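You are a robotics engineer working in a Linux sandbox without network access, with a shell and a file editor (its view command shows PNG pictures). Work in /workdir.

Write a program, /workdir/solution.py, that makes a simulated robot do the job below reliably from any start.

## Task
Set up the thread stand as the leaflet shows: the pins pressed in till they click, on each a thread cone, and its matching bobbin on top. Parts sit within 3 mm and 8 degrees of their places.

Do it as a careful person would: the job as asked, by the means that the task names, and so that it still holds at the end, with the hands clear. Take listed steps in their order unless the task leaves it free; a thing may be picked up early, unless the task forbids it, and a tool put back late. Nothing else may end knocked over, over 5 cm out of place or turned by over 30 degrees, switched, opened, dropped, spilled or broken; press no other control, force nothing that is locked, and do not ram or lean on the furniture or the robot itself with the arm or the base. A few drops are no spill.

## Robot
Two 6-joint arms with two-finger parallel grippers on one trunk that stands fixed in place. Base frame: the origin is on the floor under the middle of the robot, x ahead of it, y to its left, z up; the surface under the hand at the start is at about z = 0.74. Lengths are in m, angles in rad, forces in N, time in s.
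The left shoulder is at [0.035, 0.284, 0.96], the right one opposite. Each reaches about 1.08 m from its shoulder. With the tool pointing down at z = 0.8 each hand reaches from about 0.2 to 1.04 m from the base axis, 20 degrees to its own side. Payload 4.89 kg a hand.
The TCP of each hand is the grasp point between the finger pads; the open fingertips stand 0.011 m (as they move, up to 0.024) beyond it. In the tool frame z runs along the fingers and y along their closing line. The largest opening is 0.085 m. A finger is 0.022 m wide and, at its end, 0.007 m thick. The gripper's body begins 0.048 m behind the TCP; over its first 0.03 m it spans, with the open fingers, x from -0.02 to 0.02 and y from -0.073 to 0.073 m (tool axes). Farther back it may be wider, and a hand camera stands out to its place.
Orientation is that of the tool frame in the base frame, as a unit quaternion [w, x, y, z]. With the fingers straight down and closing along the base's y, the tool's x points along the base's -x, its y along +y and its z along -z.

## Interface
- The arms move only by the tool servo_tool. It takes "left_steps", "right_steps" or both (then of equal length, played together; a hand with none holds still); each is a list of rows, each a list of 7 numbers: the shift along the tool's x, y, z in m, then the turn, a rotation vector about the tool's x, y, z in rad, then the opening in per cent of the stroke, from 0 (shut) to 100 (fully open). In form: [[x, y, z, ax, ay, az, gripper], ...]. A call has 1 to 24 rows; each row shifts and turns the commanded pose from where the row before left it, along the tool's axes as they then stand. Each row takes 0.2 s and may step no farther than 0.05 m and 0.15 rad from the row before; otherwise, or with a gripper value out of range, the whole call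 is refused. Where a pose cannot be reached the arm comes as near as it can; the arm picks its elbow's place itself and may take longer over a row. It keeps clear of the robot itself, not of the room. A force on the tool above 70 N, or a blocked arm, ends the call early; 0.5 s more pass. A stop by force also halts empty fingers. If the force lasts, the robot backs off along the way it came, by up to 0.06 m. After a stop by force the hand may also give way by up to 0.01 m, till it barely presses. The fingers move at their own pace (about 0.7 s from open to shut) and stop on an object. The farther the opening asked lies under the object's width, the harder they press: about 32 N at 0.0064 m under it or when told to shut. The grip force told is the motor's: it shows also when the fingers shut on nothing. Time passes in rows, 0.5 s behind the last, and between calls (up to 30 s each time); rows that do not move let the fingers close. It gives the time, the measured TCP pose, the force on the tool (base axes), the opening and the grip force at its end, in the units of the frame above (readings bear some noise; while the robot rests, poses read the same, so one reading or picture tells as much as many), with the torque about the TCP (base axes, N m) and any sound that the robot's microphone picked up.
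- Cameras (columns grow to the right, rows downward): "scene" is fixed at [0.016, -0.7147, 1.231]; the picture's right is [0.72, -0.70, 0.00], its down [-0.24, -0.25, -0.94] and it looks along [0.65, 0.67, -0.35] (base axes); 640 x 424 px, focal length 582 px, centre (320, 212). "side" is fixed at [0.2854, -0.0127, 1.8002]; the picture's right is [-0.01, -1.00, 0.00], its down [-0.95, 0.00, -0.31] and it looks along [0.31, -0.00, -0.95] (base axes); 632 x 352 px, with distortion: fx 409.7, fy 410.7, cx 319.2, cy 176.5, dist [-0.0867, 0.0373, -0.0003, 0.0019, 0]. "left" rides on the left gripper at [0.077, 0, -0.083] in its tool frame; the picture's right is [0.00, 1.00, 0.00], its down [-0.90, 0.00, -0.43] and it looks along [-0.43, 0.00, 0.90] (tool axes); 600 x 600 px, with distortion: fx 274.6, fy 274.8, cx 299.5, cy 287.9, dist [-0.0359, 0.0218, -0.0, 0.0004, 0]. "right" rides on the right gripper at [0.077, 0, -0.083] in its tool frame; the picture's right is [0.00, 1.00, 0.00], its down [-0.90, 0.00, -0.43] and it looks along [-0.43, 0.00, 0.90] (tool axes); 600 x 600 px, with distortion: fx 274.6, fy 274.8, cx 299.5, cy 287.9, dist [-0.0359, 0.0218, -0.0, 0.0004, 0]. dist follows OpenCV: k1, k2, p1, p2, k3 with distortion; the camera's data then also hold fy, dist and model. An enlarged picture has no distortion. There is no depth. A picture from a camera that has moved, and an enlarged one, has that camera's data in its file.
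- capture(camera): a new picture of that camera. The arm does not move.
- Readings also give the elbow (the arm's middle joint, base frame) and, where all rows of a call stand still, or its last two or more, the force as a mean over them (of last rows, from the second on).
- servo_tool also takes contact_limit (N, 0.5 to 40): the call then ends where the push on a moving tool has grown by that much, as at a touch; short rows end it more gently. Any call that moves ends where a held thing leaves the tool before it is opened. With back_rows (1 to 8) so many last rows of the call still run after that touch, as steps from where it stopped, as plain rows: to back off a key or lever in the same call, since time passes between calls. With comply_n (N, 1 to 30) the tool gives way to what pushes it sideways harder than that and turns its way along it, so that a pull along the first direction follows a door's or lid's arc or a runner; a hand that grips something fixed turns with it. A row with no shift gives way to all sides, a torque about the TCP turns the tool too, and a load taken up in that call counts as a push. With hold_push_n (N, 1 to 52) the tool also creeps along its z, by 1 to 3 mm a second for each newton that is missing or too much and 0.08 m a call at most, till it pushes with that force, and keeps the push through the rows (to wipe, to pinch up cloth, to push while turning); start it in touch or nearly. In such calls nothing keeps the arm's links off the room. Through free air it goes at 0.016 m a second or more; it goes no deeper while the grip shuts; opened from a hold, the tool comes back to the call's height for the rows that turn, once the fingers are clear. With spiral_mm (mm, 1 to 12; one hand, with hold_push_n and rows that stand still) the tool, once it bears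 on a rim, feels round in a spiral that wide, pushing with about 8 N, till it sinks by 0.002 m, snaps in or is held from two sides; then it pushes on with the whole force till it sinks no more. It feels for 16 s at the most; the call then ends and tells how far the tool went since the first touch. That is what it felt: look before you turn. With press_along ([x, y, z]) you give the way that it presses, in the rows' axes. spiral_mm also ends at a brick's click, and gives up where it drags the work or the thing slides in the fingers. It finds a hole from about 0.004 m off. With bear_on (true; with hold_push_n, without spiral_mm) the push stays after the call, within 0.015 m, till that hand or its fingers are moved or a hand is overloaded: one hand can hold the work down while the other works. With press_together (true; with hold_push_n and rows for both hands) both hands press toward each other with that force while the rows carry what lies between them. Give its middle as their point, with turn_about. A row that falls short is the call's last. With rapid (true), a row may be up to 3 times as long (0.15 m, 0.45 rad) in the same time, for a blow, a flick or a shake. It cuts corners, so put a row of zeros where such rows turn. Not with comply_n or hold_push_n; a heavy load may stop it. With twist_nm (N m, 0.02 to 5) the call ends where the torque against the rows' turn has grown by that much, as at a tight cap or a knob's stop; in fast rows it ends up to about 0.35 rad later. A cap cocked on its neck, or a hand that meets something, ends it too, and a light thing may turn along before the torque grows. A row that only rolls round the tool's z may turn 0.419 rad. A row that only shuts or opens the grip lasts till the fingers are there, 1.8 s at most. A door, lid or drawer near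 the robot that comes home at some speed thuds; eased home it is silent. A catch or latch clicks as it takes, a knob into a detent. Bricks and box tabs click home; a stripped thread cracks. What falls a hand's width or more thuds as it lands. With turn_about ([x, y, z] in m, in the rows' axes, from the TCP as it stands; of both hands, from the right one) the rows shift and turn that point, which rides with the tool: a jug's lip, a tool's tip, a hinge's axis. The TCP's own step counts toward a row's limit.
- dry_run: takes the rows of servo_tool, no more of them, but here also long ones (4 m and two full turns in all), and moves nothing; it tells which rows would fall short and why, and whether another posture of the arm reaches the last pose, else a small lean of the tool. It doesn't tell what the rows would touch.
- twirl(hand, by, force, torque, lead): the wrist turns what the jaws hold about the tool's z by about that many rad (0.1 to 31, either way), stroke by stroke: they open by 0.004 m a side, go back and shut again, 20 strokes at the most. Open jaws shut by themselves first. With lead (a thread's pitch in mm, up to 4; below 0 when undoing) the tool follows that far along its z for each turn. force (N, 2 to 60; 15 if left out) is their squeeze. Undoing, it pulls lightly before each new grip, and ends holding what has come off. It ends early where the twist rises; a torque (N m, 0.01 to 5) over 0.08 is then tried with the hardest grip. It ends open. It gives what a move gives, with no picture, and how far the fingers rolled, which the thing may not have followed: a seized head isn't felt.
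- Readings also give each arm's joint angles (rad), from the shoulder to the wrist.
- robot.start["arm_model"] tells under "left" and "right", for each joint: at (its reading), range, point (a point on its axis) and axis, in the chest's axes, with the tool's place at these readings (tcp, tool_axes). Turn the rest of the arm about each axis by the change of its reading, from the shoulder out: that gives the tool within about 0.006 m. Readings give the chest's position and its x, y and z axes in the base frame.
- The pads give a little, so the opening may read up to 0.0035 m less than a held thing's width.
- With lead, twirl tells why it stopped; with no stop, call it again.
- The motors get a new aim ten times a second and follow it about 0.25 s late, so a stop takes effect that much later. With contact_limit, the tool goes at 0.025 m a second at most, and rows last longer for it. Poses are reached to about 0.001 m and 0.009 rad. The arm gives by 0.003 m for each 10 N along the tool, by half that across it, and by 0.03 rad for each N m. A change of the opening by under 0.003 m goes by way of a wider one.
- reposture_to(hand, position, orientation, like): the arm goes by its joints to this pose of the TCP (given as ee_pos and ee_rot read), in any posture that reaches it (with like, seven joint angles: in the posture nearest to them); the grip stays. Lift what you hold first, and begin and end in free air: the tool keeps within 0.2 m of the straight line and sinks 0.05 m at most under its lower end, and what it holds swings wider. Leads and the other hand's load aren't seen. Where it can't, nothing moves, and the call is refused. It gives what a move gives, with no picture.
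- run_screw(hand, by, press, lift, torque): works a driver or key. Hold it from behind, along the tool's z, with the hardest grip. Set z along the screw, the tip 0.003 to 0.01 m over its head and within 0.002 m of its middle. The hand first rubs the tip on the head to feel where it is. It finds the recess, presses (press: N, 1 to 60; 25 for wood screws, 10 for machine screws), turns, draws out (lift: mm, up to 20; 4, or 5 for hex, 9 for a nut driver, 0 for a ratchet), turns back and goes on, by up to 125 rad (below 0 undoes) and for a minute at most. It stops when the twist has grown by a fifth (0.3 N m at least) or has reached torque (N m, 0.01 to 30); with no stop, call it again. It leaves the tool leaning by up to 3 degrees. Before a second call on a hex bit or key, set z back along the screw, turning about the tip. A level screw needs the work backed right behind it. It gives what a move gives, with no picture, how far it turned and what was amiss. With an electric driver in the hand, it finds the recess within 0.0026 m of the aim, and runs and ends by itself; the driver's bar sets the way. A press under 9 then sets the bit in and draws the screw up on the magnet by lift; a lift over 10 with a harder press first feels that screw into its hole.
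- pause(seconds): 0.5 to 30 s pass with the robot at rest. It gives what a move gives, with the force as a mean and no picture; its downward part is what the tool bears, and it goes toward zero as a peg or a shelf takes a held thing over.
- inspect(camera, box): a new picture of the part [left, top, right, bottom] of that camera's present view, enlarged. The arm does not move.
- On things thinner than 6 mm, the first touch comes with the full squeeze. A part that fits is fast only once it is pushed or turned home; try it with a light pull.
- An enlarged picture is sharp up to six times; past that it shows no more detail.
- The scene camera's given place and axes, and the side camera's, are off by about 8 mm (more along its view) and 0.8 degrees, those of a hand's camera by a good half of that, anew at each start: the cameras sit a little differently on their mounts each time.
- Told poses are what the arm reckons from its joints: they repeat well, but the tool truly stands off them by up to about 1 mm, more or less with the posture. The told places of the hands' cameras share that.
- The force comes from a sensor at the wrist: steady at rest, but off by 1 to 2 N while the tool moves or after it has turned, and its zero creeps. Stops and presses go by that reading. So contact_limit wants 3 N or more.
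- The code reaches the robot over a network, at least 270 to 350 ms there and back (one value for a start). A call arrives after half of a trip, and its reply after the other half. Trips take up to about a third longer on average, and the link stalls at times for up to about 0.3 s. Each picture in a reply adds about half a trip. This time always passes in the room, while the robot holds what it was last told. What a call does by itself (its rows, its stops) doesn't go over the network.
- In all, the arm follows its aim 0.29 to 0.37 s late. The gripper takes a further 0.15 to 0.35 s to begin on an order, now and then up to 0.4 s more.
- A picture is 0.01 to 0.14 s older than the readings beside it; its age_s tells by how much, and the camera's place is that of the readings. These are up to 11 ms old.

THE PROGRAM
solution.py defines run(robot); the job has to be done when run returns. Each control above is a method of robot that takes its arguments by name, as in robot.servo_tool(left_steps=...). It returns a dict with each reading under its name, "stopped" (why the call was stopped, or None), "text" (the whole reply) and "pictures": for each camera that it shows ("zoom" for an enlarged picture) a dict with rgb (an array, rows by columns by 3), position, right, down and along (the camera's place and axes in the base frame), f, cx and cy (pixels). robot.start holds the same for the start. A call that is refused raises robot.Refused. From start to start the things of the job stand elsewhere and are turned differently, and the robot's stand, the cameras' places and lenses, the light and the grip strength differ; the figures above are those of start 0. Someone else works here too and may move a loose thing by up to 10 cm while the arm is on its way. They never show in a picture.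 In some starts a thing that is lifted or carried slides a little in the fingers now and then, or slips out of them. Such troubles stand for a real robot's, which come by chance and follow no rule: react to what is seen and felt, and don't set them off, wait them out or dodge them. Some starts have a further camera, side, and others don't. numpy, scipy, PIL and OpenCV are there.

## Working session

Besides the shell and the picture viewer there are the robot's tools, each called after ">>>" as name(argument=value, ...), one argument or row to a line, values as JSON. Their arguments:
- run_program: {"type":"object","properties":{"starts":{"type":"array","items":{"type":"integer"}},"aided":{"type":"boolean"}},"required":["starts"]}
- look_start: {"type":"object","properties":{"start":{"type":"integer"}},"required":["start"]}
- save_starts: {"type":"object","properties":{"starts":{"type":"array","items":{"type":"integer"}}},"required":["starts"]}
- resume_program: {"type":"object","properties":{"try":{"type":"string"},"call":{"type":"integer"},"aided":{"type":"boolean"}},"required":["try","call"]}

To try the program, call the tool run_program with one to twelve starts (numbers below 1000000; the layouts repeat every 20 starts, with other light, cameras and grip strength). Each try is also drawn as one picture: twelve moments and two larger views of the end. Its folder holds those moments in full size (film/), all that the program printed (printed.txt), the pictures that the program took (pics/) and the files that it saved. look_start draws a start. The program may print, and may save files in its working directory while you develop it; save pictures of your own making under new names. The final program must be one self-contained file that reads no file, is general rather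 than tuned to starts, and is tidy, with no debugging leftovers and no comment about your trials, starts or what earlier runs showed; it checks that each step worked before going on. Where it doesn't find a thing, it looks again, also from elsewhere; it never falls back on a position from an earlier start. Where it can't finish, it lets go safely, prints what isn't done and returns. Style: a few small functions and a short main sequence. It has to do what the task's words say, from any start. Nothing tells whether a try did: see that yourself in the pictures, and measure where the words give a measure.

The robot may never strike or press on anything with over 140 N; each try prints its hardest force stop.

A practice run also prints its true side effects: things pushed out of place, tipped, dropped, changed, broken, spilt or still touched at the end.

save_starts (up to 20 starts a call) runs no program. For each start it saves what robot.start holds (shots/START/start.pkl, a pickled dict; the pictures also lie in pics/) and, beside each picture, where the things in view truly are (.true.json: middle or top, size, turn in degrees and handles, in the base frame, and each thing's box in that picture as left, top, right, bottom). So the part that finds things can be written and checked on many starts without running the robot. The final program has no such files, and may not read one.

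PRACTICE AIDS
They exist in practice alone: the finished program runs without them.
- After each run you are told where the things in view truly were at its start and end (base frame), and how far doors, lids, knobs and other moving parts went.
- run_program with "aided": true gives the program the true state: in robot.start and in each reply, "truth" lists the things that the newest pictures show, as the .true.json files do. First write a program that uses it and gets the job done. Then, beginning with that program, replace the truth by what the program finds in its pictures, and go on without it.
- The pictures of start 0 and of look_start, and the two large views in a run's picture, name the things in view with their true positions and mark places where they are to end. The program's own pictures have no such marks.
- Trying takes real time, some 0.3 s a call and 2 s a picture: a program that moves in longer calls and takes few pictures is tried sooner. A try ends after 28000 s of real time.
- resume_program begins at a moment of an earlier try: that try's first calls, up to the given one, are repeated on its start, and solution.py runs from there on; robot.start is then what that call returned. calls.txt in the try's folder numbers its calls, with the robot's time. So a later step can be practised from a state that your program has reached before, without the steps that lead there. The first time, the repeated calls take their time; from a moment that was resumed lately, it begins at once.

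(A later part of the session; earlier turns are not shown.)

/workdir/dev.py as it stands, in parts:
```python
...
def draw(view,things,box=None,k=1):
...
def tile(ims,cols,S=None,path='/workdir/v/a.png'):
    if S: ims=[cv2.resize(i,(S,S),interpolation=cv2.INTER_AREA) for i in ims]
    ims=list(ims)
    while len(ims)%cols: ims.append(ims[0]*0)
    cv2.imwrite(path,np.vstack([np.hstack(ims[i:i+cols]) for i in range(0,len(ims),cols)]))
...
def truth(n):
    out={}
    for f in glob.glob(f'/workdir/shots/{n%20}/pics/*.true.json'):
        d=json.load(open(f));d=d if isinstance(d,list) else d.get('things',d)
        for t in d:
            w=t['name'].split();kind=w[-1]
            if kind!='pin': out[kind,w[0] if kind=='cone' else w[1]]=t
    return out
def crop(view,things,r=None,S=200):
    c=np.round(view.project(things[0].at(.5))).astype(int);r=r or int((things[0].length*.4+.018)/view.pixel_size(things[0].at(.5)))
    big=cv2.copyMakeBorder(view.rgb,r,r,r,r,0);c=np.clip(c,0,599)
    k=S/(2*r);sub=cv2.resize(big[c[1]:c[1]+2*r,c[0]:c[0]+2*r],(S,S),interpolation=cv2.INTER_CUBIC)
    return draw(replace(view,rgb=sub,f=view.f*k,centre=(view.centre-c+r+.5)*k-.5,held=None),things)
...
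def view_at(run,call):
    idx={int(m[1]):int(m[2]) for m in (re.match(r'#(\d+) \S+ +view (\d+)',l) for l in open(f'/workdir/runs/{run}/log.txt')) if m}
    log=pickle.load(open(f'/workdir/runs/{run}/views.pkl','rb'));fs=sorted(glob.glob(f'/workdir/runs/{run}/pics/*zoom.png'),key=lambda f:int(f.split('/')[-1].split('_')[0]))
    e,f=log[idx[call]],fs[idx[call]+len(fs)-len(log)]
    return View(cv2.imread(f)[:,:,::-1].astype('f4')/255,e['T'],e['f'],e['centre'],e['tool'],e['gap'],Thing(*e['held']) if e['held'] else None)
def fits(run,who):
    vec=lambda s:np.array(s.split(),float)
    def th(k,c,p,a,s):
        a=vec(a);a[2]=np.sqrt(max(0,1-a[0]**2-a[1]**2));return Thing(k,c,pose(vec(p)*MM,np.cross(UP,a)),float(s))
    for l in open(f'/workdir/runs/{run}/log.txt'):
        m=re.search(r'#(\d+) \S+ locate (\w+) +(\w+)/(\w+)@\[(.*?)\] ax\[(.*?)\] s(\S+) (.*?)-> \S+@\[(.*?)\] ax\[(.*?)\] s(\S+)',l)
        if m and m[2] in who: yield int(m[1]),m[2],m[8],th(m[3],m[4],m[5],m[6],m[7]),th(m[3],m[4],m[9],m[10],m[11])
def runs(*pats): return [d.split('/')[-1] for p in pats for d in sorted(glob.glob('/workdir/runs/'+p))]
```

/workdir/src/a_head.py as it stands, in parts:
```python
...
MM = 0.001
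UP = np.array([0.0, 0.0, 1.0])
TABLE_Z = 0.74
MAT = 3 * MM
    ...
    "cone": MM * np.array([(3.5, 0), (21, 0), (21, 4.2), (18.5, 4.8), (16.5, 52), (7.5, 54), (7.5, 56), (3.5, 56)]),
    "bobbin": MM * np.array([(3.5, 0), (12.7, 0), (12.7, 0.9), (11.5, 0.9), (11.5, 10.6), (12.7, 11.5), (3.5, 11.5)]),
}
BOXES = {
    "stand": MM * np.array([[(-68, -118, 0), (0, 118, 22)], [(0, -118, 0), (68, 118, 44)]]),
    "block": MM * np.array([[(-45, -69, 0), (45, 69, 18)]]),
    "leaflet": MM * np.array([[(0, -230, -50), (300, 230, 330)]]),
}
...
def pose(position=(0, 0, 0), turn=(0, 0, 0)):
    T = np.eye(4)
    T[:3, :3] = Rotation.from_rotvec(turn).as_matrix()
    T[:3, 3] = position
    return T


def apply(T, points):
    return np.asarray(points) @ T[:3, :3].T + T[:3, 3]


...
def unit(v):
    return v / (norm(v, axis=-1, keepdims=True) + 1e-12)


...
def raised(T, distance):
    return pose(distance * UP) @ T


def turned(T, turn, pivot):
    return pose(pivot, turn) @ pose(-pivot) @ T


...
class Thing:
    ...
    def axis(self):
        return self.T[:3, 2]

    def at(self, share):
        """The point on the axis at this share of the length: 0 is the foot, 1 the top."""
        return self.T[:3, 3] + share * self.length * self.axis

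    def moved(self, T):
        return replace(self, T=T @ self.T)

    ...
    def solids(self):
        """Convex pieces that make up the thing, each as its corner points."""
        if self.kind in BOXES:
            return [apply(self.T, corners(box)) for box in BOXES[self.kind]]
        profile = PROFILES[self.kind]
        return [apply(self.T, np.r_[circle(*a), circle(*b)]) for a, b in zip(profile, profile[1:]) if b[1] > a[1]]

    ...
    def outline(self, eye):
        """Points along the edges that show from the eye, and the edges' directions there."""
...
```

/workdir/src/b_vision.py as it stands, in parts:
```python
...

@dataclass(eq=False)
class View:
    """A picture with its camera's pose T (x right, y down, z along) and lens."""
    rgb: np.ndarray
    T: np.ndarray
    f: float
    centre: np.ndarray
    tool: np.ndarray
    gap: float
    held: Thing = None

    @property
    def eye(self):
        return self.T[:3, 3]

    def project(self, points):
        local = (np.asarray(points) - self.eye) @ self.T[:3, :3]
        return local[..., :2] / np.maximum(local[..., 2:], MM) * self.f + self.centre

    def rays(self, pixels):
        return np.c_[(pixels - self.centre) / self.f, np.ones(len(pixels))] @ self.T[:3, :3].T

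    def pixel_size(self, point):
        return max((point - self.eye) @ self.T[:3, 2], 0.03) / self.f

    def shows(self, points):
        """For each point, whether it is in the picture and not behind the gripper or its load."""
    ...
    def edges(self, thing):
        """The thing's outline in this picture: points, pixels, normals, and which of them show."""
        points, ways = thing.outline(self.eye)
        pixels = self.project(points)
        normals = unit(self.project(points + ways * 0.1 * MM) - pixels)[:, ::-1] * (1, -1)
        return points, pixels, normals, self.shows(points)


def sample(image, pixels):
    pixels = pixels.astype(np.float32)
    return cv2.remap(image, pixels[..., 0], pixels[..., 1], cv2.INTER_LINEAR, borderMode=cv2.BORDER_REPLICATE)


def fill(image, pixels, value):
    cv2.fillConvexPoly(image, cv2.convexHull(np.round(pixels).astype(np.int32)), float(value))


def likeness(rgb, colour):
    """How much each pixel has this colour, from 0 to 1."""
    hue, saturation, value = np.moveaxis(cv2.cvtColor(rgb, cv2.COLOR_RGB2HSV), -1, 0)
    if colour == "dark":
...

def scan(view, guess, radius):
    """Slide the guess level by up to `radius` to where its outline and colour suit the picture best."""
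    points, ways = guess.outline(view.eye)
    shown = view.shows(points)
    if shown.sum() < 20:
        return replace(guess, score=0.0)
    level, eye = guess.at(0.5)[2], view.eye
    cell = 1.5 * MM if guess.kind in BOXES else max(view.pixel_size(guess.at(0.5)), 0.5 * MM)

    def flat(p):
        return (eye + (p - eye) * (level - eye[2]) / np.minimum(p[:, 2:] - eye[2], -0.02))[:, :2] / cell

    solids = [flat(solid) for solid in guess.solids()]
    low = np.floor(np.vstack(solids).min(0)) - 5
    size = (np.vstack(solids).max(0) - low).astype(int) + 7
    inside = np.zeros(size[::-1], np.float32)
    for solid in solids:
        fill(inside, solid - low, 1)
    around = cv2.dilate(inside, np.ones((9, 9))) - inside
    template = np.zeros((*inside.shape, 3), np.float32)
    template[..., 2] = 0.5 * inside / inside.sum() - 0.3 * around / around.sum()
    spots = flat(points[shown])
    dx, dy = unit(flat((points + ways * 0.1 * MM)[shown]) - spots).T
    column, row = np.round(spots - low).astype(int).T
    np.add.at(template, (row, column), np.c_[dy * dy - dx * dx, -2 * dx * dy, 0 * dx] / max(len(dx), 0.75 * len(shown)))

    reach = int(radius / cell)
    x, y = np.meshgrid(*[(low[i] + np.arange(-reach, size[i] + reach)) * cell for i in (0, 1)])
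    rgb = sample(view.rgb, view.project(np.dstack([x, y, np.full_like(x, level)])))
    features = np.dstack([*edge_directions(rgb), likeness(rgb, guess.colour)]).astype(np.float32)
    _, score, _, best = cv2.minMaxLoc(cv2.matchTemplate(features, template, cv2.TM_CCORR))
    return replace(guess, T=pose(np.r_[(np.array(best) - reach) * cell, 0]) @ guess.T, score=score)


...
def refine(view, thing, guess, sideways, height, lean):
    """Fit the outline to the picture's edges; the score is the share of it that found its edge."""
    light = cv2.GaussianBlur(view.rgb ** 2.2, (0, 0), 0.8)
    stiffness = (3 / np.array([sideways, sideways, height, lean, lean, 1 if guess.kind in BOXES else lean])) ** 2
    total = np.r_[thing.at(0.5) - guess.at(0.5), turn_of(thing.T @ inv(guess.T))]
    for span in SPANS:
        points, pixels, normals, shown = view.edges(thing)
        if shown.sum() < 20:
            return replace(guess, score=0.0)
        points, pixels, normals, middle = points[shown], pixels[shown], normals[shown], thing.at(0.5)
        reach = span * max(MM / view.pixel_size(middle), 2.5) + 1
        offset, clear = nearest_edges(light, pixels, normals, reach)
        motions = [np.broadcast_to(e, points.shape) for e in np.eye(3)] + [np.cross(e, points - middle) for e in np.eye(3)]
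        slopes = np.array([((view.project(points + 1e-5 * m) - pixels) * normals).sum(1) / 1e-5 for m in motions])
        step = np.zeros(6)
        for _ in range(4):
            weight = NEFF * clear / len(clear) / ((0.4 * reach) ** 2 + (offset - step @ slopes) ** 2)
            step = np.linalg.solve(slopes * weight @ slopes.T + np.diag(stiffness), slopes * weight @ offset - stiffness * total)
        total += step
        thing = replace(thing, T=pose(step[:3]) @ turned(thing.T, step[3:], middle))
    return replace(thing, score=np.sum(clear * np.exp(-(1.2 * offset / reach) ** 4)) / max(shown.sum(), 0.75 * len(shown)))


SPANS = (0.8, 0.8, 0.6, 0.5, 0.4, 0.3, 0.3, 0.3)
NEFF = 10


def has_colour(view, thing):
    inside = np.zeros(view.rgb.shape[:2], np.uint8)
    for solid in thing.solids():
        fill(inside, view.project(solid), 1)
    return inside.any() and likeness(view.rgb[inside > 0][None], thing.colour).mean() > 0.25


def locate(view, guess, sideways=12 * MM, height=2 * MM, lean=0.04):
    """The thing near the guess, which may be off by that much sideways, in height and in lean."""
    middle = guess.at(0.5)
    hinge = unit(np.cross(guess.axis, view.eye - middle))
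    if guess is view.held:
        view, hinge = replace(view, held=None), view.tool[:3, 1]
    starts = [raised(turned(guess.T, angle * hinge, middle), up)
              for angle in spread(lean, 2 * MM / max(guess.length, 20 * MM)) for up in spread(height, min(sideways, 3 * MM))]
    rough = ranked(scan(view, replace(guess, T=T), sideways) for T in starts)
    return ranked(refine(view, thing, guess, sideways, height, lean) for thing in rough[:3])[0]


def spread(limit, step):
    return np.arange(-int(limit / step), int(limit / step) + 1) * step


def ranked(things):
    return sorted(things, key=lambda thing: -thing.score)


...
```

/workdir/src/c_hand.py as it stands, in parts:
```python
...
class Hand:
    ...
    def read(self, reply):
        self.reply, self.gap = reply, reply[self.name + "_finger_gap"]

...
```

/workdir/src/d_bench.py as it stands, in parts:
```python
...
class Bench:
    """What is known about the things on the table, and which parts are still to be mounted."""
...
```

```bash
cd /workdir && cat > t21.py <<'EOF'
exec(open('dev.py').read())
ims=[]
for r,ns in (('010_start12',(231,233)),('010_start8',(231,233)),('010_start2',(327,329)),('010_start1',range(245,262))):
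    for n,who,arg,g,t in fits(r,('pick',)):
        if n in ns:
            v=view_at(r,n);f=locate(v,g,lean=.25);tr=truth(int(r.split('start')[1]))[g.kind,g.colour]
            print(r,n,'guess',g.at(.5)*1000,'old',t.at(.5)*1000,t.axis,'new',f.at(.5)*1000,f.axis,tr['centre'],tr.get('tilt'))
            ims+=[crop(v,[t],S=300),crop(v,[f],S=300)]
tile(ims,4)
EOF
python t21.py
```

```text
010_start12 231 guess [ 522.2  -477.19  751.09] old [ 524.   -477.61  745.85] [ 0. -0.  1.] new [ 520.77 -476.99  750.99] [-0.09  0.04  1.  ] [0.525, -0.48, 0.746] 0
010_start8 231 guess [ 539.57 -446.3   750.5 ] old [ 541.2  -446.39  745.95] [0. 0. 1.] new [ 538.73 -445.78  750.36] [-0.08  0.01  1.  ] [0.541, -0.447, 0.746] 0
010_start2 327 guess [ 444.17 -262.74  748.45] old [ 444.17 -263.13  752.3 ] [-0.28 -0.07  0.96] new [ 444.31 -263.03  748.5 ] [-0.08 -0.02  1.  ] [0.445, -0.265, 0.748] 13
010_start2 329 guess [ 444.17 -263.13  752.3 ] old [ 445.15 -263.4   748.41] [-0.22 -0.    0.98] new [ 445.49 -260.41  752.24] [-0.28 -0.03  0.96] [0.445, -0.265, 0.748] 13
010_start1 250 guess [503.41   0.48 750.65] old [504.58   0.29 749.25] [-0. -0.  1.] new [504.27   0.17 750.55] [-0. -0.  1.] [0.503, 0.0, 0.749] 0
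010_start1 252 guess [504.58   0.29 749.25] old [504.31   0.19 749.15] [ 0. -0.  1.] new [504.28   0.21 749.19] [ 0. -0.  1.] [0.503, 0.0, 0.749] 0
```

View /workdir/v/a.png

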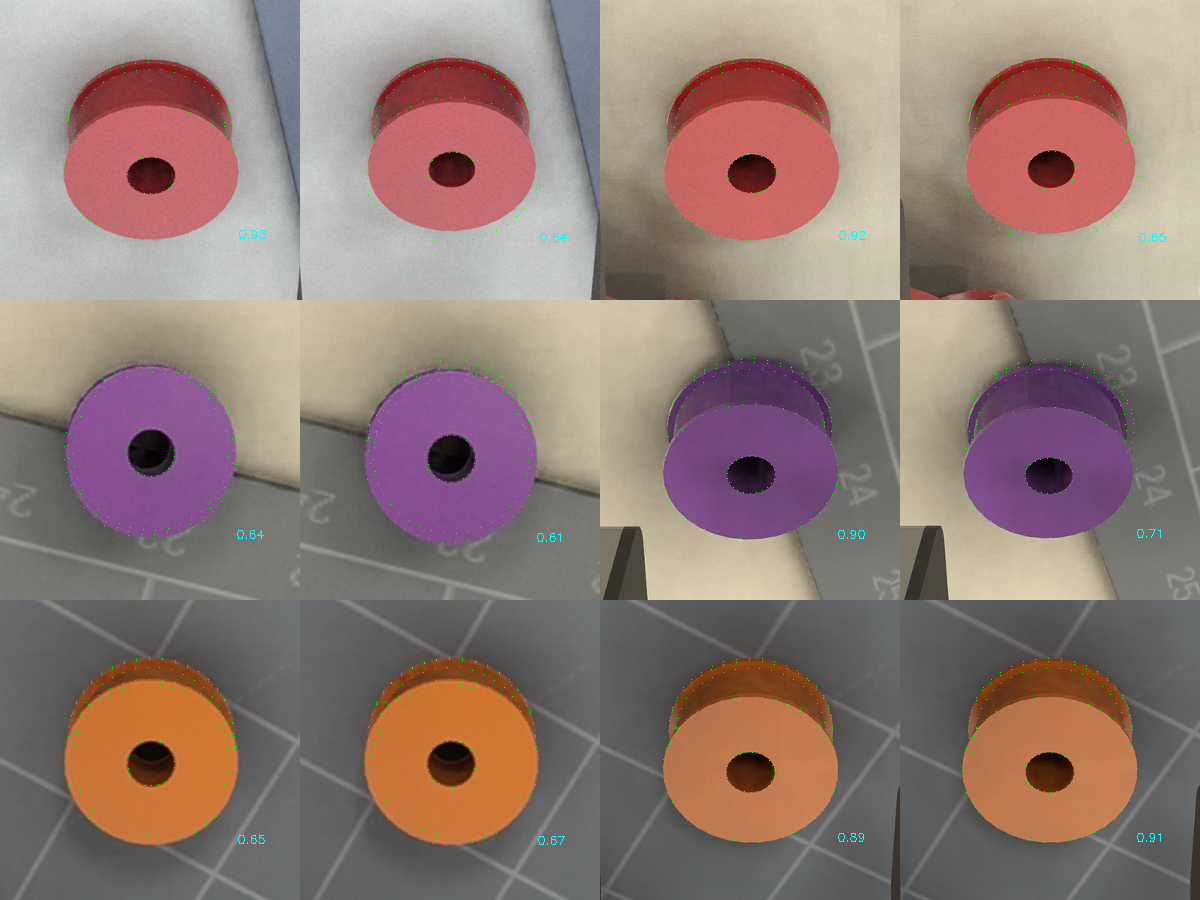

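```bash
cd /workdir && sed -i 's/(11.5, 10.6), (12.7, 11.5)/(11.5, 10.2), (12.7, 11.5)/' src/a_head.py && cat > t22.py <<'EOF'
exec(open('dev.py').read())
import collections
D=collections.defaultdict(list);kind=sys.argv[1];P=eval(sys.argv[2]);exec(sys.argv[3] if len(sys.argv)>3 else '')
t0=time.time()
for r in runs('009*','010*'):
    last=-9
    for n,who,arg,g,t in fits(r,('pick',)):
        if g.kind!=kind or t.score<.5: continue
        second=n-last==2;last=n
        v=view_at(r,n);f=locate(v,f if second else g,*P)
        tr=truth(int(r.split('start')[1]))[g.kind,g.colour];e=(f.at(.5)-tr['centre'])*1000;a=np.degrees(np.arccos(f.axis[2]))-tr['tilt']
        if norm(e)>20: continue
        if f.score<.7 or (second and (norm(e)>2.5 or abs(a)>2.5)): print(r,n,second,g.colour,'%.2f'%f.score,e,a.round(1),tr['tilt'])
        D[second].append([f.score,np.hypot(*e[:2]),e[2],a])
for k in sorted(D): print(kind,k,len(D[k]),round(time.time()-t0));print(np.percentile(D[k],[0,5,50,95,100],axis=0).T)
EOF
(python t22.py bobbin "(.012,.006,.25)" > o1 & python t22.py cone "(.012,.006,.15)" > o2; wait); cat o1 o2
```

```text
010_start12 231 True red 0.90 [-1.3   2.47  0.31] 0.2 0
bobbin False 68 29
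[[ 0.81  0.83  0.88  0.92  0.93]
 [ 0.29  0.41  1.41  2.26  3.42]
 [-1.96 -0.74  0.05  0.95  3.45]
 [-6.96  0.03  0.3   0.94  1.87]]
bobbin True 67 29
[[ 0.8   0.84  0.9   0.94  0.95]
 [ 0.25  0.58  1.4   2.23  2.79]
 [-0.48 -0.36 -0.06  0.25  0.7 ]
 [-0.73  0.01  0.13  0.3   0.5 ]]
010_start2 236 True purple 0.96 [ 1.91  2.1  -0.16] 0.2 0
cone False 79 79
[[ 0.89  0.9   0.92  0.94  0.95]
 [ 0.15  0.25  0.94  1.96  3.1 ]
 [-1.48 -0.69 -0.16  0.39  0.71]
 [-0.07  0.03  0.09  0.23  0.31]]
cone True 73 79
[[ 0.95  0.95  0.97  0.98  0.99]
 [ 0.04  0.23  0.92  2.11  2.84]
 [-0.32 -0.26 -0.03  0.23  0.42]
 [ 0.03  0.04  0.12  0.19  0.36]]
```

```bash
cd /workdir && python - <<'EOF'
s=open('src/b_vision.py').read()
old=s[s.index('def scan(view'):s.index('    solids = [flat(solid)')]
new='''def scan(view, guess, radius, normal=UP):
    """Slide the guess across the normal, by up to `radius`, to where its outline and colour suit the picture best."""
    points, ways = guess.outline(view.eye)
    shown = view.shows(points)
    if shown.sum() < 20:
        return replace(guess, score=0.0)
    plane = pose(guess.at(0.5), np.cross(UP, normal))
    eye = apply(inv(plane), view.eye)
    cell = 1.5 * MM if guess.kind in BOXES else max(view.pixel_size(guess.at(0.5)), 0.5 * MM)

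    def flat(p):
        rays = apply(inv(plane), p) - eye
        return (eye + rays * eye[2] / np.maximum(-rays[:, 2:], 0.02))[:, :2] / cell

'''
s=s.replace(old,new)
s=s.replace("view.project(np.dstack([x, y, np.full_like(x, level)]))","view.project(apply(plane, np.dstack([x, y, 0 * x])))")
s=s.replace("T=pose(np.r_[(np.array(best) - reach) * cell, 0]) @ guess.T","T=pose(plane[:3, :2] @ (np.array(best) - reach) * cell) @ guess.T")
s=s.replace('''SPANS = (0.8, 0.8, 0.6, 0.5, 0.4, 0.3, 0.3, 0.3)
NEFF = 10


''','').replace("in SPANS:","in (0.8, 0.8, 0.6, 0.5, 0.4, 0.3, 0.3, 0.3):").replace("NEFF *","10 *")
old=s[s.index('def has_colour'):s.index('def spread')]
new='''def has_colour(view, thing):
    inside = view.mask([thing]) > 0
    return inside.any() and likeness(view.rgb[inside][None], thing.colour).mean() > 0.25


def locate(view, guess, sideways, height, lean):
    """The thing near the guess, which may be off by that much sideways, in height and in lean."""
    middle = guess.at(0.5)
    hinge, normal = unit(np.cross(guess.axis, view.eye - middle)), UP
    if guess is view.held:
        view, hinge, normal = replace(view, held=None), view.tool[:3, 1], -view.tool[:3, 2]
    starts = [raised(turned(guess.T, angle * hinge, middle), up)
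              for angle in spread(lean, 2 * MM / max(guess.length, 20 * MM)) for up in spread(height, max(height / 12, 2 * MM))]
    rough = ranked(scan(view, replace(guess, T=T), sideways, normal) for T in starts)
    return ranked(refine(view, thing, guess, sideways, height, lean) for thing in rough[:3])[0]


'''
s=s.replace(old,new)
s=s.replace('''        return points, pixels, normals, self.shows(points)
''','''        return points, pixels, normals, self.shows(points)

    def mask(self, things):
        inside = np.zeros(self.rgb.shape[:2], np.uint8)
        for thing in things:
            for solid in thing.solids():
                fill(inside, self.project(solid), 1)
        return inside

    def without(self, things):
        """The same view with the things painted out."""
        mask = cv2.dilate(self.mask(things), np.ones((7, 7)))
        rgb = cv2.inpaint(np.uint8(255 * self.rgb), mask, 2, cv2.INPAINT_TELEA)
        return replace(self, rgb=np.float32(rgb) / 255)
''')
s+='''

def resting(part, T, spot):
    """The part turned by T, with its middle over the spot and its lowest point at the spot's height."""
    part = replace(part, T=T)
    return part.moved(pose(spot - np.r_[part.at(0.5)[:2], part.lowest]))


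def search_fallen(view, part, spot, radius):
    """The best fit for a part that stands or lies near the spot, on the table or on one of the boards."""
    turns = [pose()] + [pose(turn=yaw * UP) @ LYING for yaw in spread(np.pi, min(7 * MM / part.length, 0.2))]
    rough = ranked(scan(view, resting(part, T, np.r_[spot[:2], TABLE_Z + MAT + level]), radius)
                   for T in turns for level in (0, 20 * MM, 44 * MM))
    return ranked(locate(view, guess, 8 * MM, 12 * MM, 0.3) for guess in rough[:2])[0]
'''
open('src/b_vision.py','w').write(s)
s=open('src/a_head.py').read()
s=s.replace('''    def at(self, share):''','''    @property
    def lowest(self):
        return np.vstack(self.solids())[:, 2].min()

    def at(self, share):''')
s=s.replace('''@dataclass(eq=False)
class Thing:''','''LYING = pose(turn=(0, -np.pi / 2 - 0.07, 0))


@dataclass(eq=False)
class Thing:''')
open('src/a_head.py','w').write(s)
EOF
grep " view " runs/010_start3/log.txt | grep survey | tail -18 | cut -c1-120; grep "TRUE.*pin" runs/010_start3/log.txt | grep -v "tilt [0-3] " | tail -12
```

```text
#36 t=104    view 16 left survey T[ 756.4  298.  1022.8][-0.004 -0.003  0.002]
#39 t=113    view 17 right survey T[ 549.4 -362.2 1024.4][ 0.004 -0.002 -0.001]
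#153 t=338    view 41 left survey T[ 550.9   79.1 1025.9][ 0.004  0.002 -0.004]
#155 t=346    view 42 left survey T[ 759.7   80.  1023.2][ 0.004  0.002 -0.004]
#157 t=354    view 43 left survey T[ 549.8  301.  1023.5][-0.005 -0.002  0.003]
#159 t=360    view 44 left survey T[ 759.3  299.5 1022.8][-0.004 -0.003  0.003]
#162 t=369    view 45 right survey T[ 550.8 -360.7 1023.6][ 0.003 -0.005  0.001]
#164 t=376    view 46 right survey T[ 758.7 -360.6 1022.3][ 0.002 -0.001 -0.001]
#166 t=383    view 47 right survey T[ 550.3 -139.4 1023.4][-0.007  0.003  0.002]
#168 t=391    view 48 right survey T[ 759.  -139.4 1022.8][ 0.002 -0.001 -0.004]
#171 t=405    view 49 left survey T[ 512.6   38.8 1024.1][-1.492  0.001 -0.003]
#173 t=413    view 50 left survey T[ 722.3   39.3 1023.2][-1.5   -0.002  0.001]
#175 t=422    view 51 left survey T[ 513.5  260.5 1023.3][-1.5   -0.003  0.002]
#177 t=429    view 52 left survey T[ 722.5  259.4 1022.6][-1.508  0.006 -0.   ]
#180 t=442    view 53 right survey T[ 512.8 -320.  1024. ][ 1.5   -0.    -0.003]
#182 t=449    view 54 right survey T[ 722.1 -319.9 1021.3][1.5   0.001 0.001]
#184 t=458    view 55 right survey T[ 511.7 -101.4 1024.2][1.499 0.    0.001]
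#186 t=466    view 56 right survey T[ 722.7  -99.4 1023. ][1.499 0.001 0.001]
#92 t=221         TRUE spool pin [0.725, -0.046, 0.775] tilt 129 [0.736, 0.813]
#92 t=221         TRUE spool pin [0.747, 0.01, 0.749] tilt 94 [0.735, 0.763]
#110 t=256         TRUE spool pin [0.726, -0.048, 0.775] tilt 129 [0.737, 0.813]
#110 t=256         TRUE spool pin [0.74, 0.012, 0.749] tilt 94 [0.735, 0.763]
#122 t=281         TRUE spool pin [0.674, -0.03, 0.845] tilt 8 [0.795, 0.896]
#123 t=283         TRUE spool pin [0.675, -0.029, 0.836] tilt 8 [0.785, 0.886]
#124 t=284         TRUE spool pin [0.674, -0.029, 0.836] tilt 9 [0.785, 0.886]
#125 t=286         TRUE spool pin [0.675, -0.028, 0.835] tilt 10 [0.784, 0.886]
#126 t=287         TRUE spool pin [0.675, -0.028, 0.836] tilt 10 [0.785, 0.886]
#128 t=290         TRUE spool pin [0.675, -0.028, 0.836] tilt 11 [0.785, 0.886]
#129 t=291         TRUE spool pin [0.728, -0.011, 0.775] tilt 129 [0.736, 0.814]
#148 t=327         TRUE spool pin [0.729, -0.012, 0.775] tilt 129 [0.736, 0.814]
```

```bash
cd /workdir && cat > t23.py <<'EOF'
exec(open('dev.py').read())
r='010_start3';ims=[]
st=truth(3)['stand','stand'];stand=Thing('stand','wood',pose((*st['centre'][:2],.743)));b=Bench(stand,[])
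for n in (155,173):
    v=view_at(r,n);known=[b.leaflet]
    for k in range(5):
        t0=time.time();f=search_fallen(v.without(known),Thing('pin','white'),np.array([.72,.05,.74]),.15);known.append(f)
        print(n,f.at(.5)*1000,f.axis,'%.2f'%f.score,has_colour(v,f),round(time.time()-t0,1))
    ims.append(draw(v,known[1:]))
tile(ims,2)
EOF
python t23.py
```

```text
Traceback (most recent call last):
  File "/workdir/t23.py", line 3, in <module>
    st=truth(3)['stand','stand'];stand=Thing('stand','wood',pose((*st['centre'][:2],.743)));b=Bench(stand,[])
       ~~~~~~~~^^^^^^^^^^^^^^^^^
KeyError: ('stand', 'stand')
```

View /workdir/v/a.png

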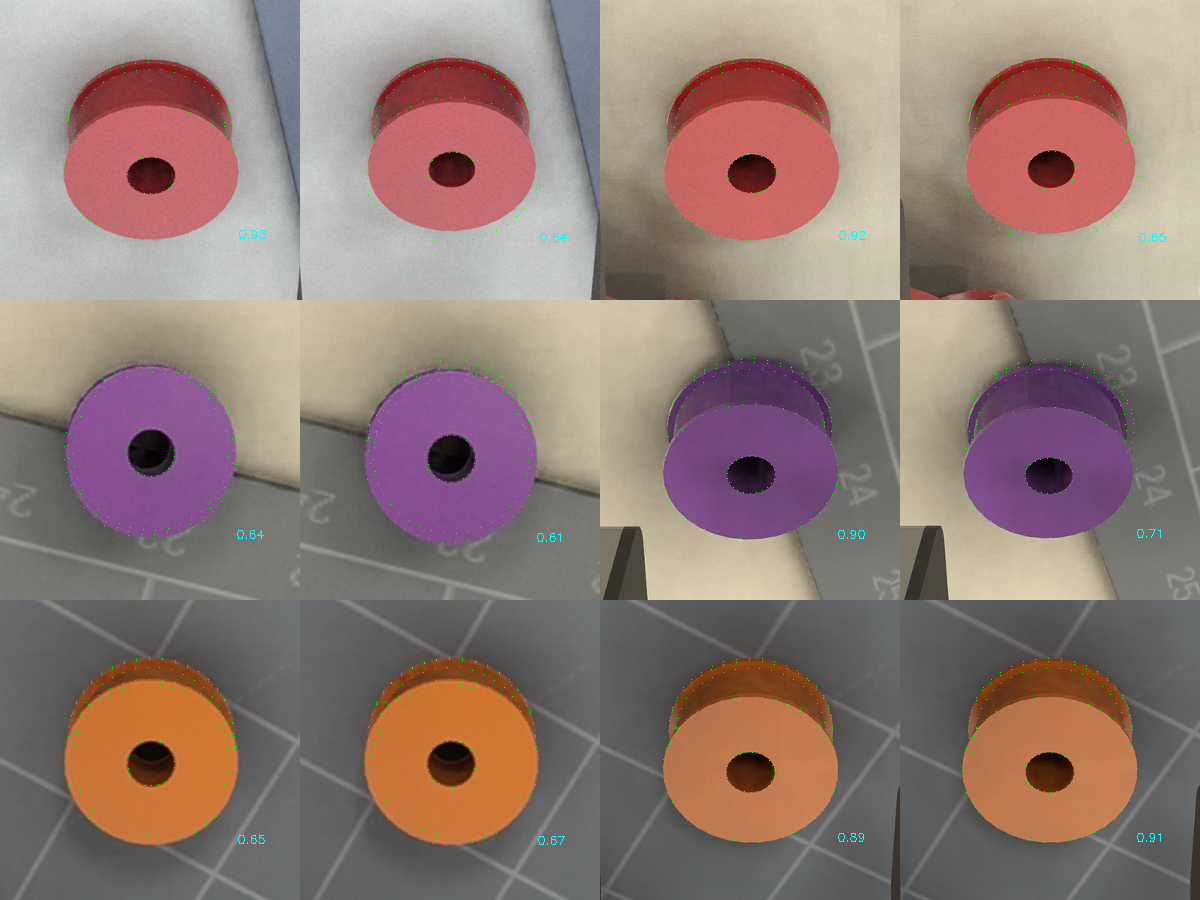

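```bash
cd /workdir && sed -i "s/st=truth(3)\['stand','stand'\]/st=[t for k,t in truth(3).items() if k[0]=='stand'][0]/" t23.py && python t23.py
```

```text
Traceback (most recent call last):
  File "/workdir/t23.py", line 3, in <module>
    st=[t for k,t in truth(3).items() if k[0]=='stand'][0];stand=Thing('stand','wood',pose((*st['centre'][:2],.743)));b=Bench(stand,[])
       ~~~~~~~~~~~~~~~~~~~~~~~~~~~~~~~~~~~~~~~~~~~~~~~~^^^
IndexError: list index out of range
```

```bash
cd /workdir && grep "^#[0-9]* t=[0-9]* calibrate" runs/010_start3/log.txt | cut -c1-220; sed -i "s/^st=.*;stand=/st=dict(centre=(.637,-.03));stand=/" t23.py && python t23.py
```

```text
#15 t=43 calibrate get_bearings right stand/wood@[645.1 -34.2 743. ] ax[-0.  0.  1.] s0.88 -> stand/wood@[639.3 -29.8 743. ] ax[ 0. -0.  1.] s0.88 (0.9s)
#28 t=76 calibrate get_bearings left stand/wood@[639.3 -29.8 743. ] ax[ 0. -0.  1.] s0.88 -> stand/wood@[637.  -31.5 743. ] ax[0. 0. 1.] s0.88 (0.9s)
155 [707.81  15.82 793.2 ] [ 0.99 -0.13 -0.07] 0.87 True 12.5
155 [679.17 139.13 793.55] [ 0.01 -0.18  0.98] 0.87 True 12.2
155 [741.87  10.2  747.97] [ 0.26  0.96 -0.07] 0.72 True 12.6
155 [731.05 -60.   748.52] [ 0.93  0.36 -0.07] 0.64 True 13.0
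155 [806.43 -35.09 748.11] [ 1.   -0.05 -0.06] 0.48 True 12.5
173 [705.18   9.   769.85] [ 0.99 -0.1  -0.05] 0.86 True 12.2
173 [669.55  39.94 814.62] [-0.01 -0.    1.  ] 0.81 True 12.2
173 [742.46 -57.01 749.19] [-0.9  -0.44 -0.06] 0.69 True 12.0
173 [741.39  10.21 748.55] [ 0.26  0.96 -0.05] 0.73 True 12.2
173 [755.61  42.2  811.35] [-0.13  0.21  0.97] 0.65 True 12.1
```

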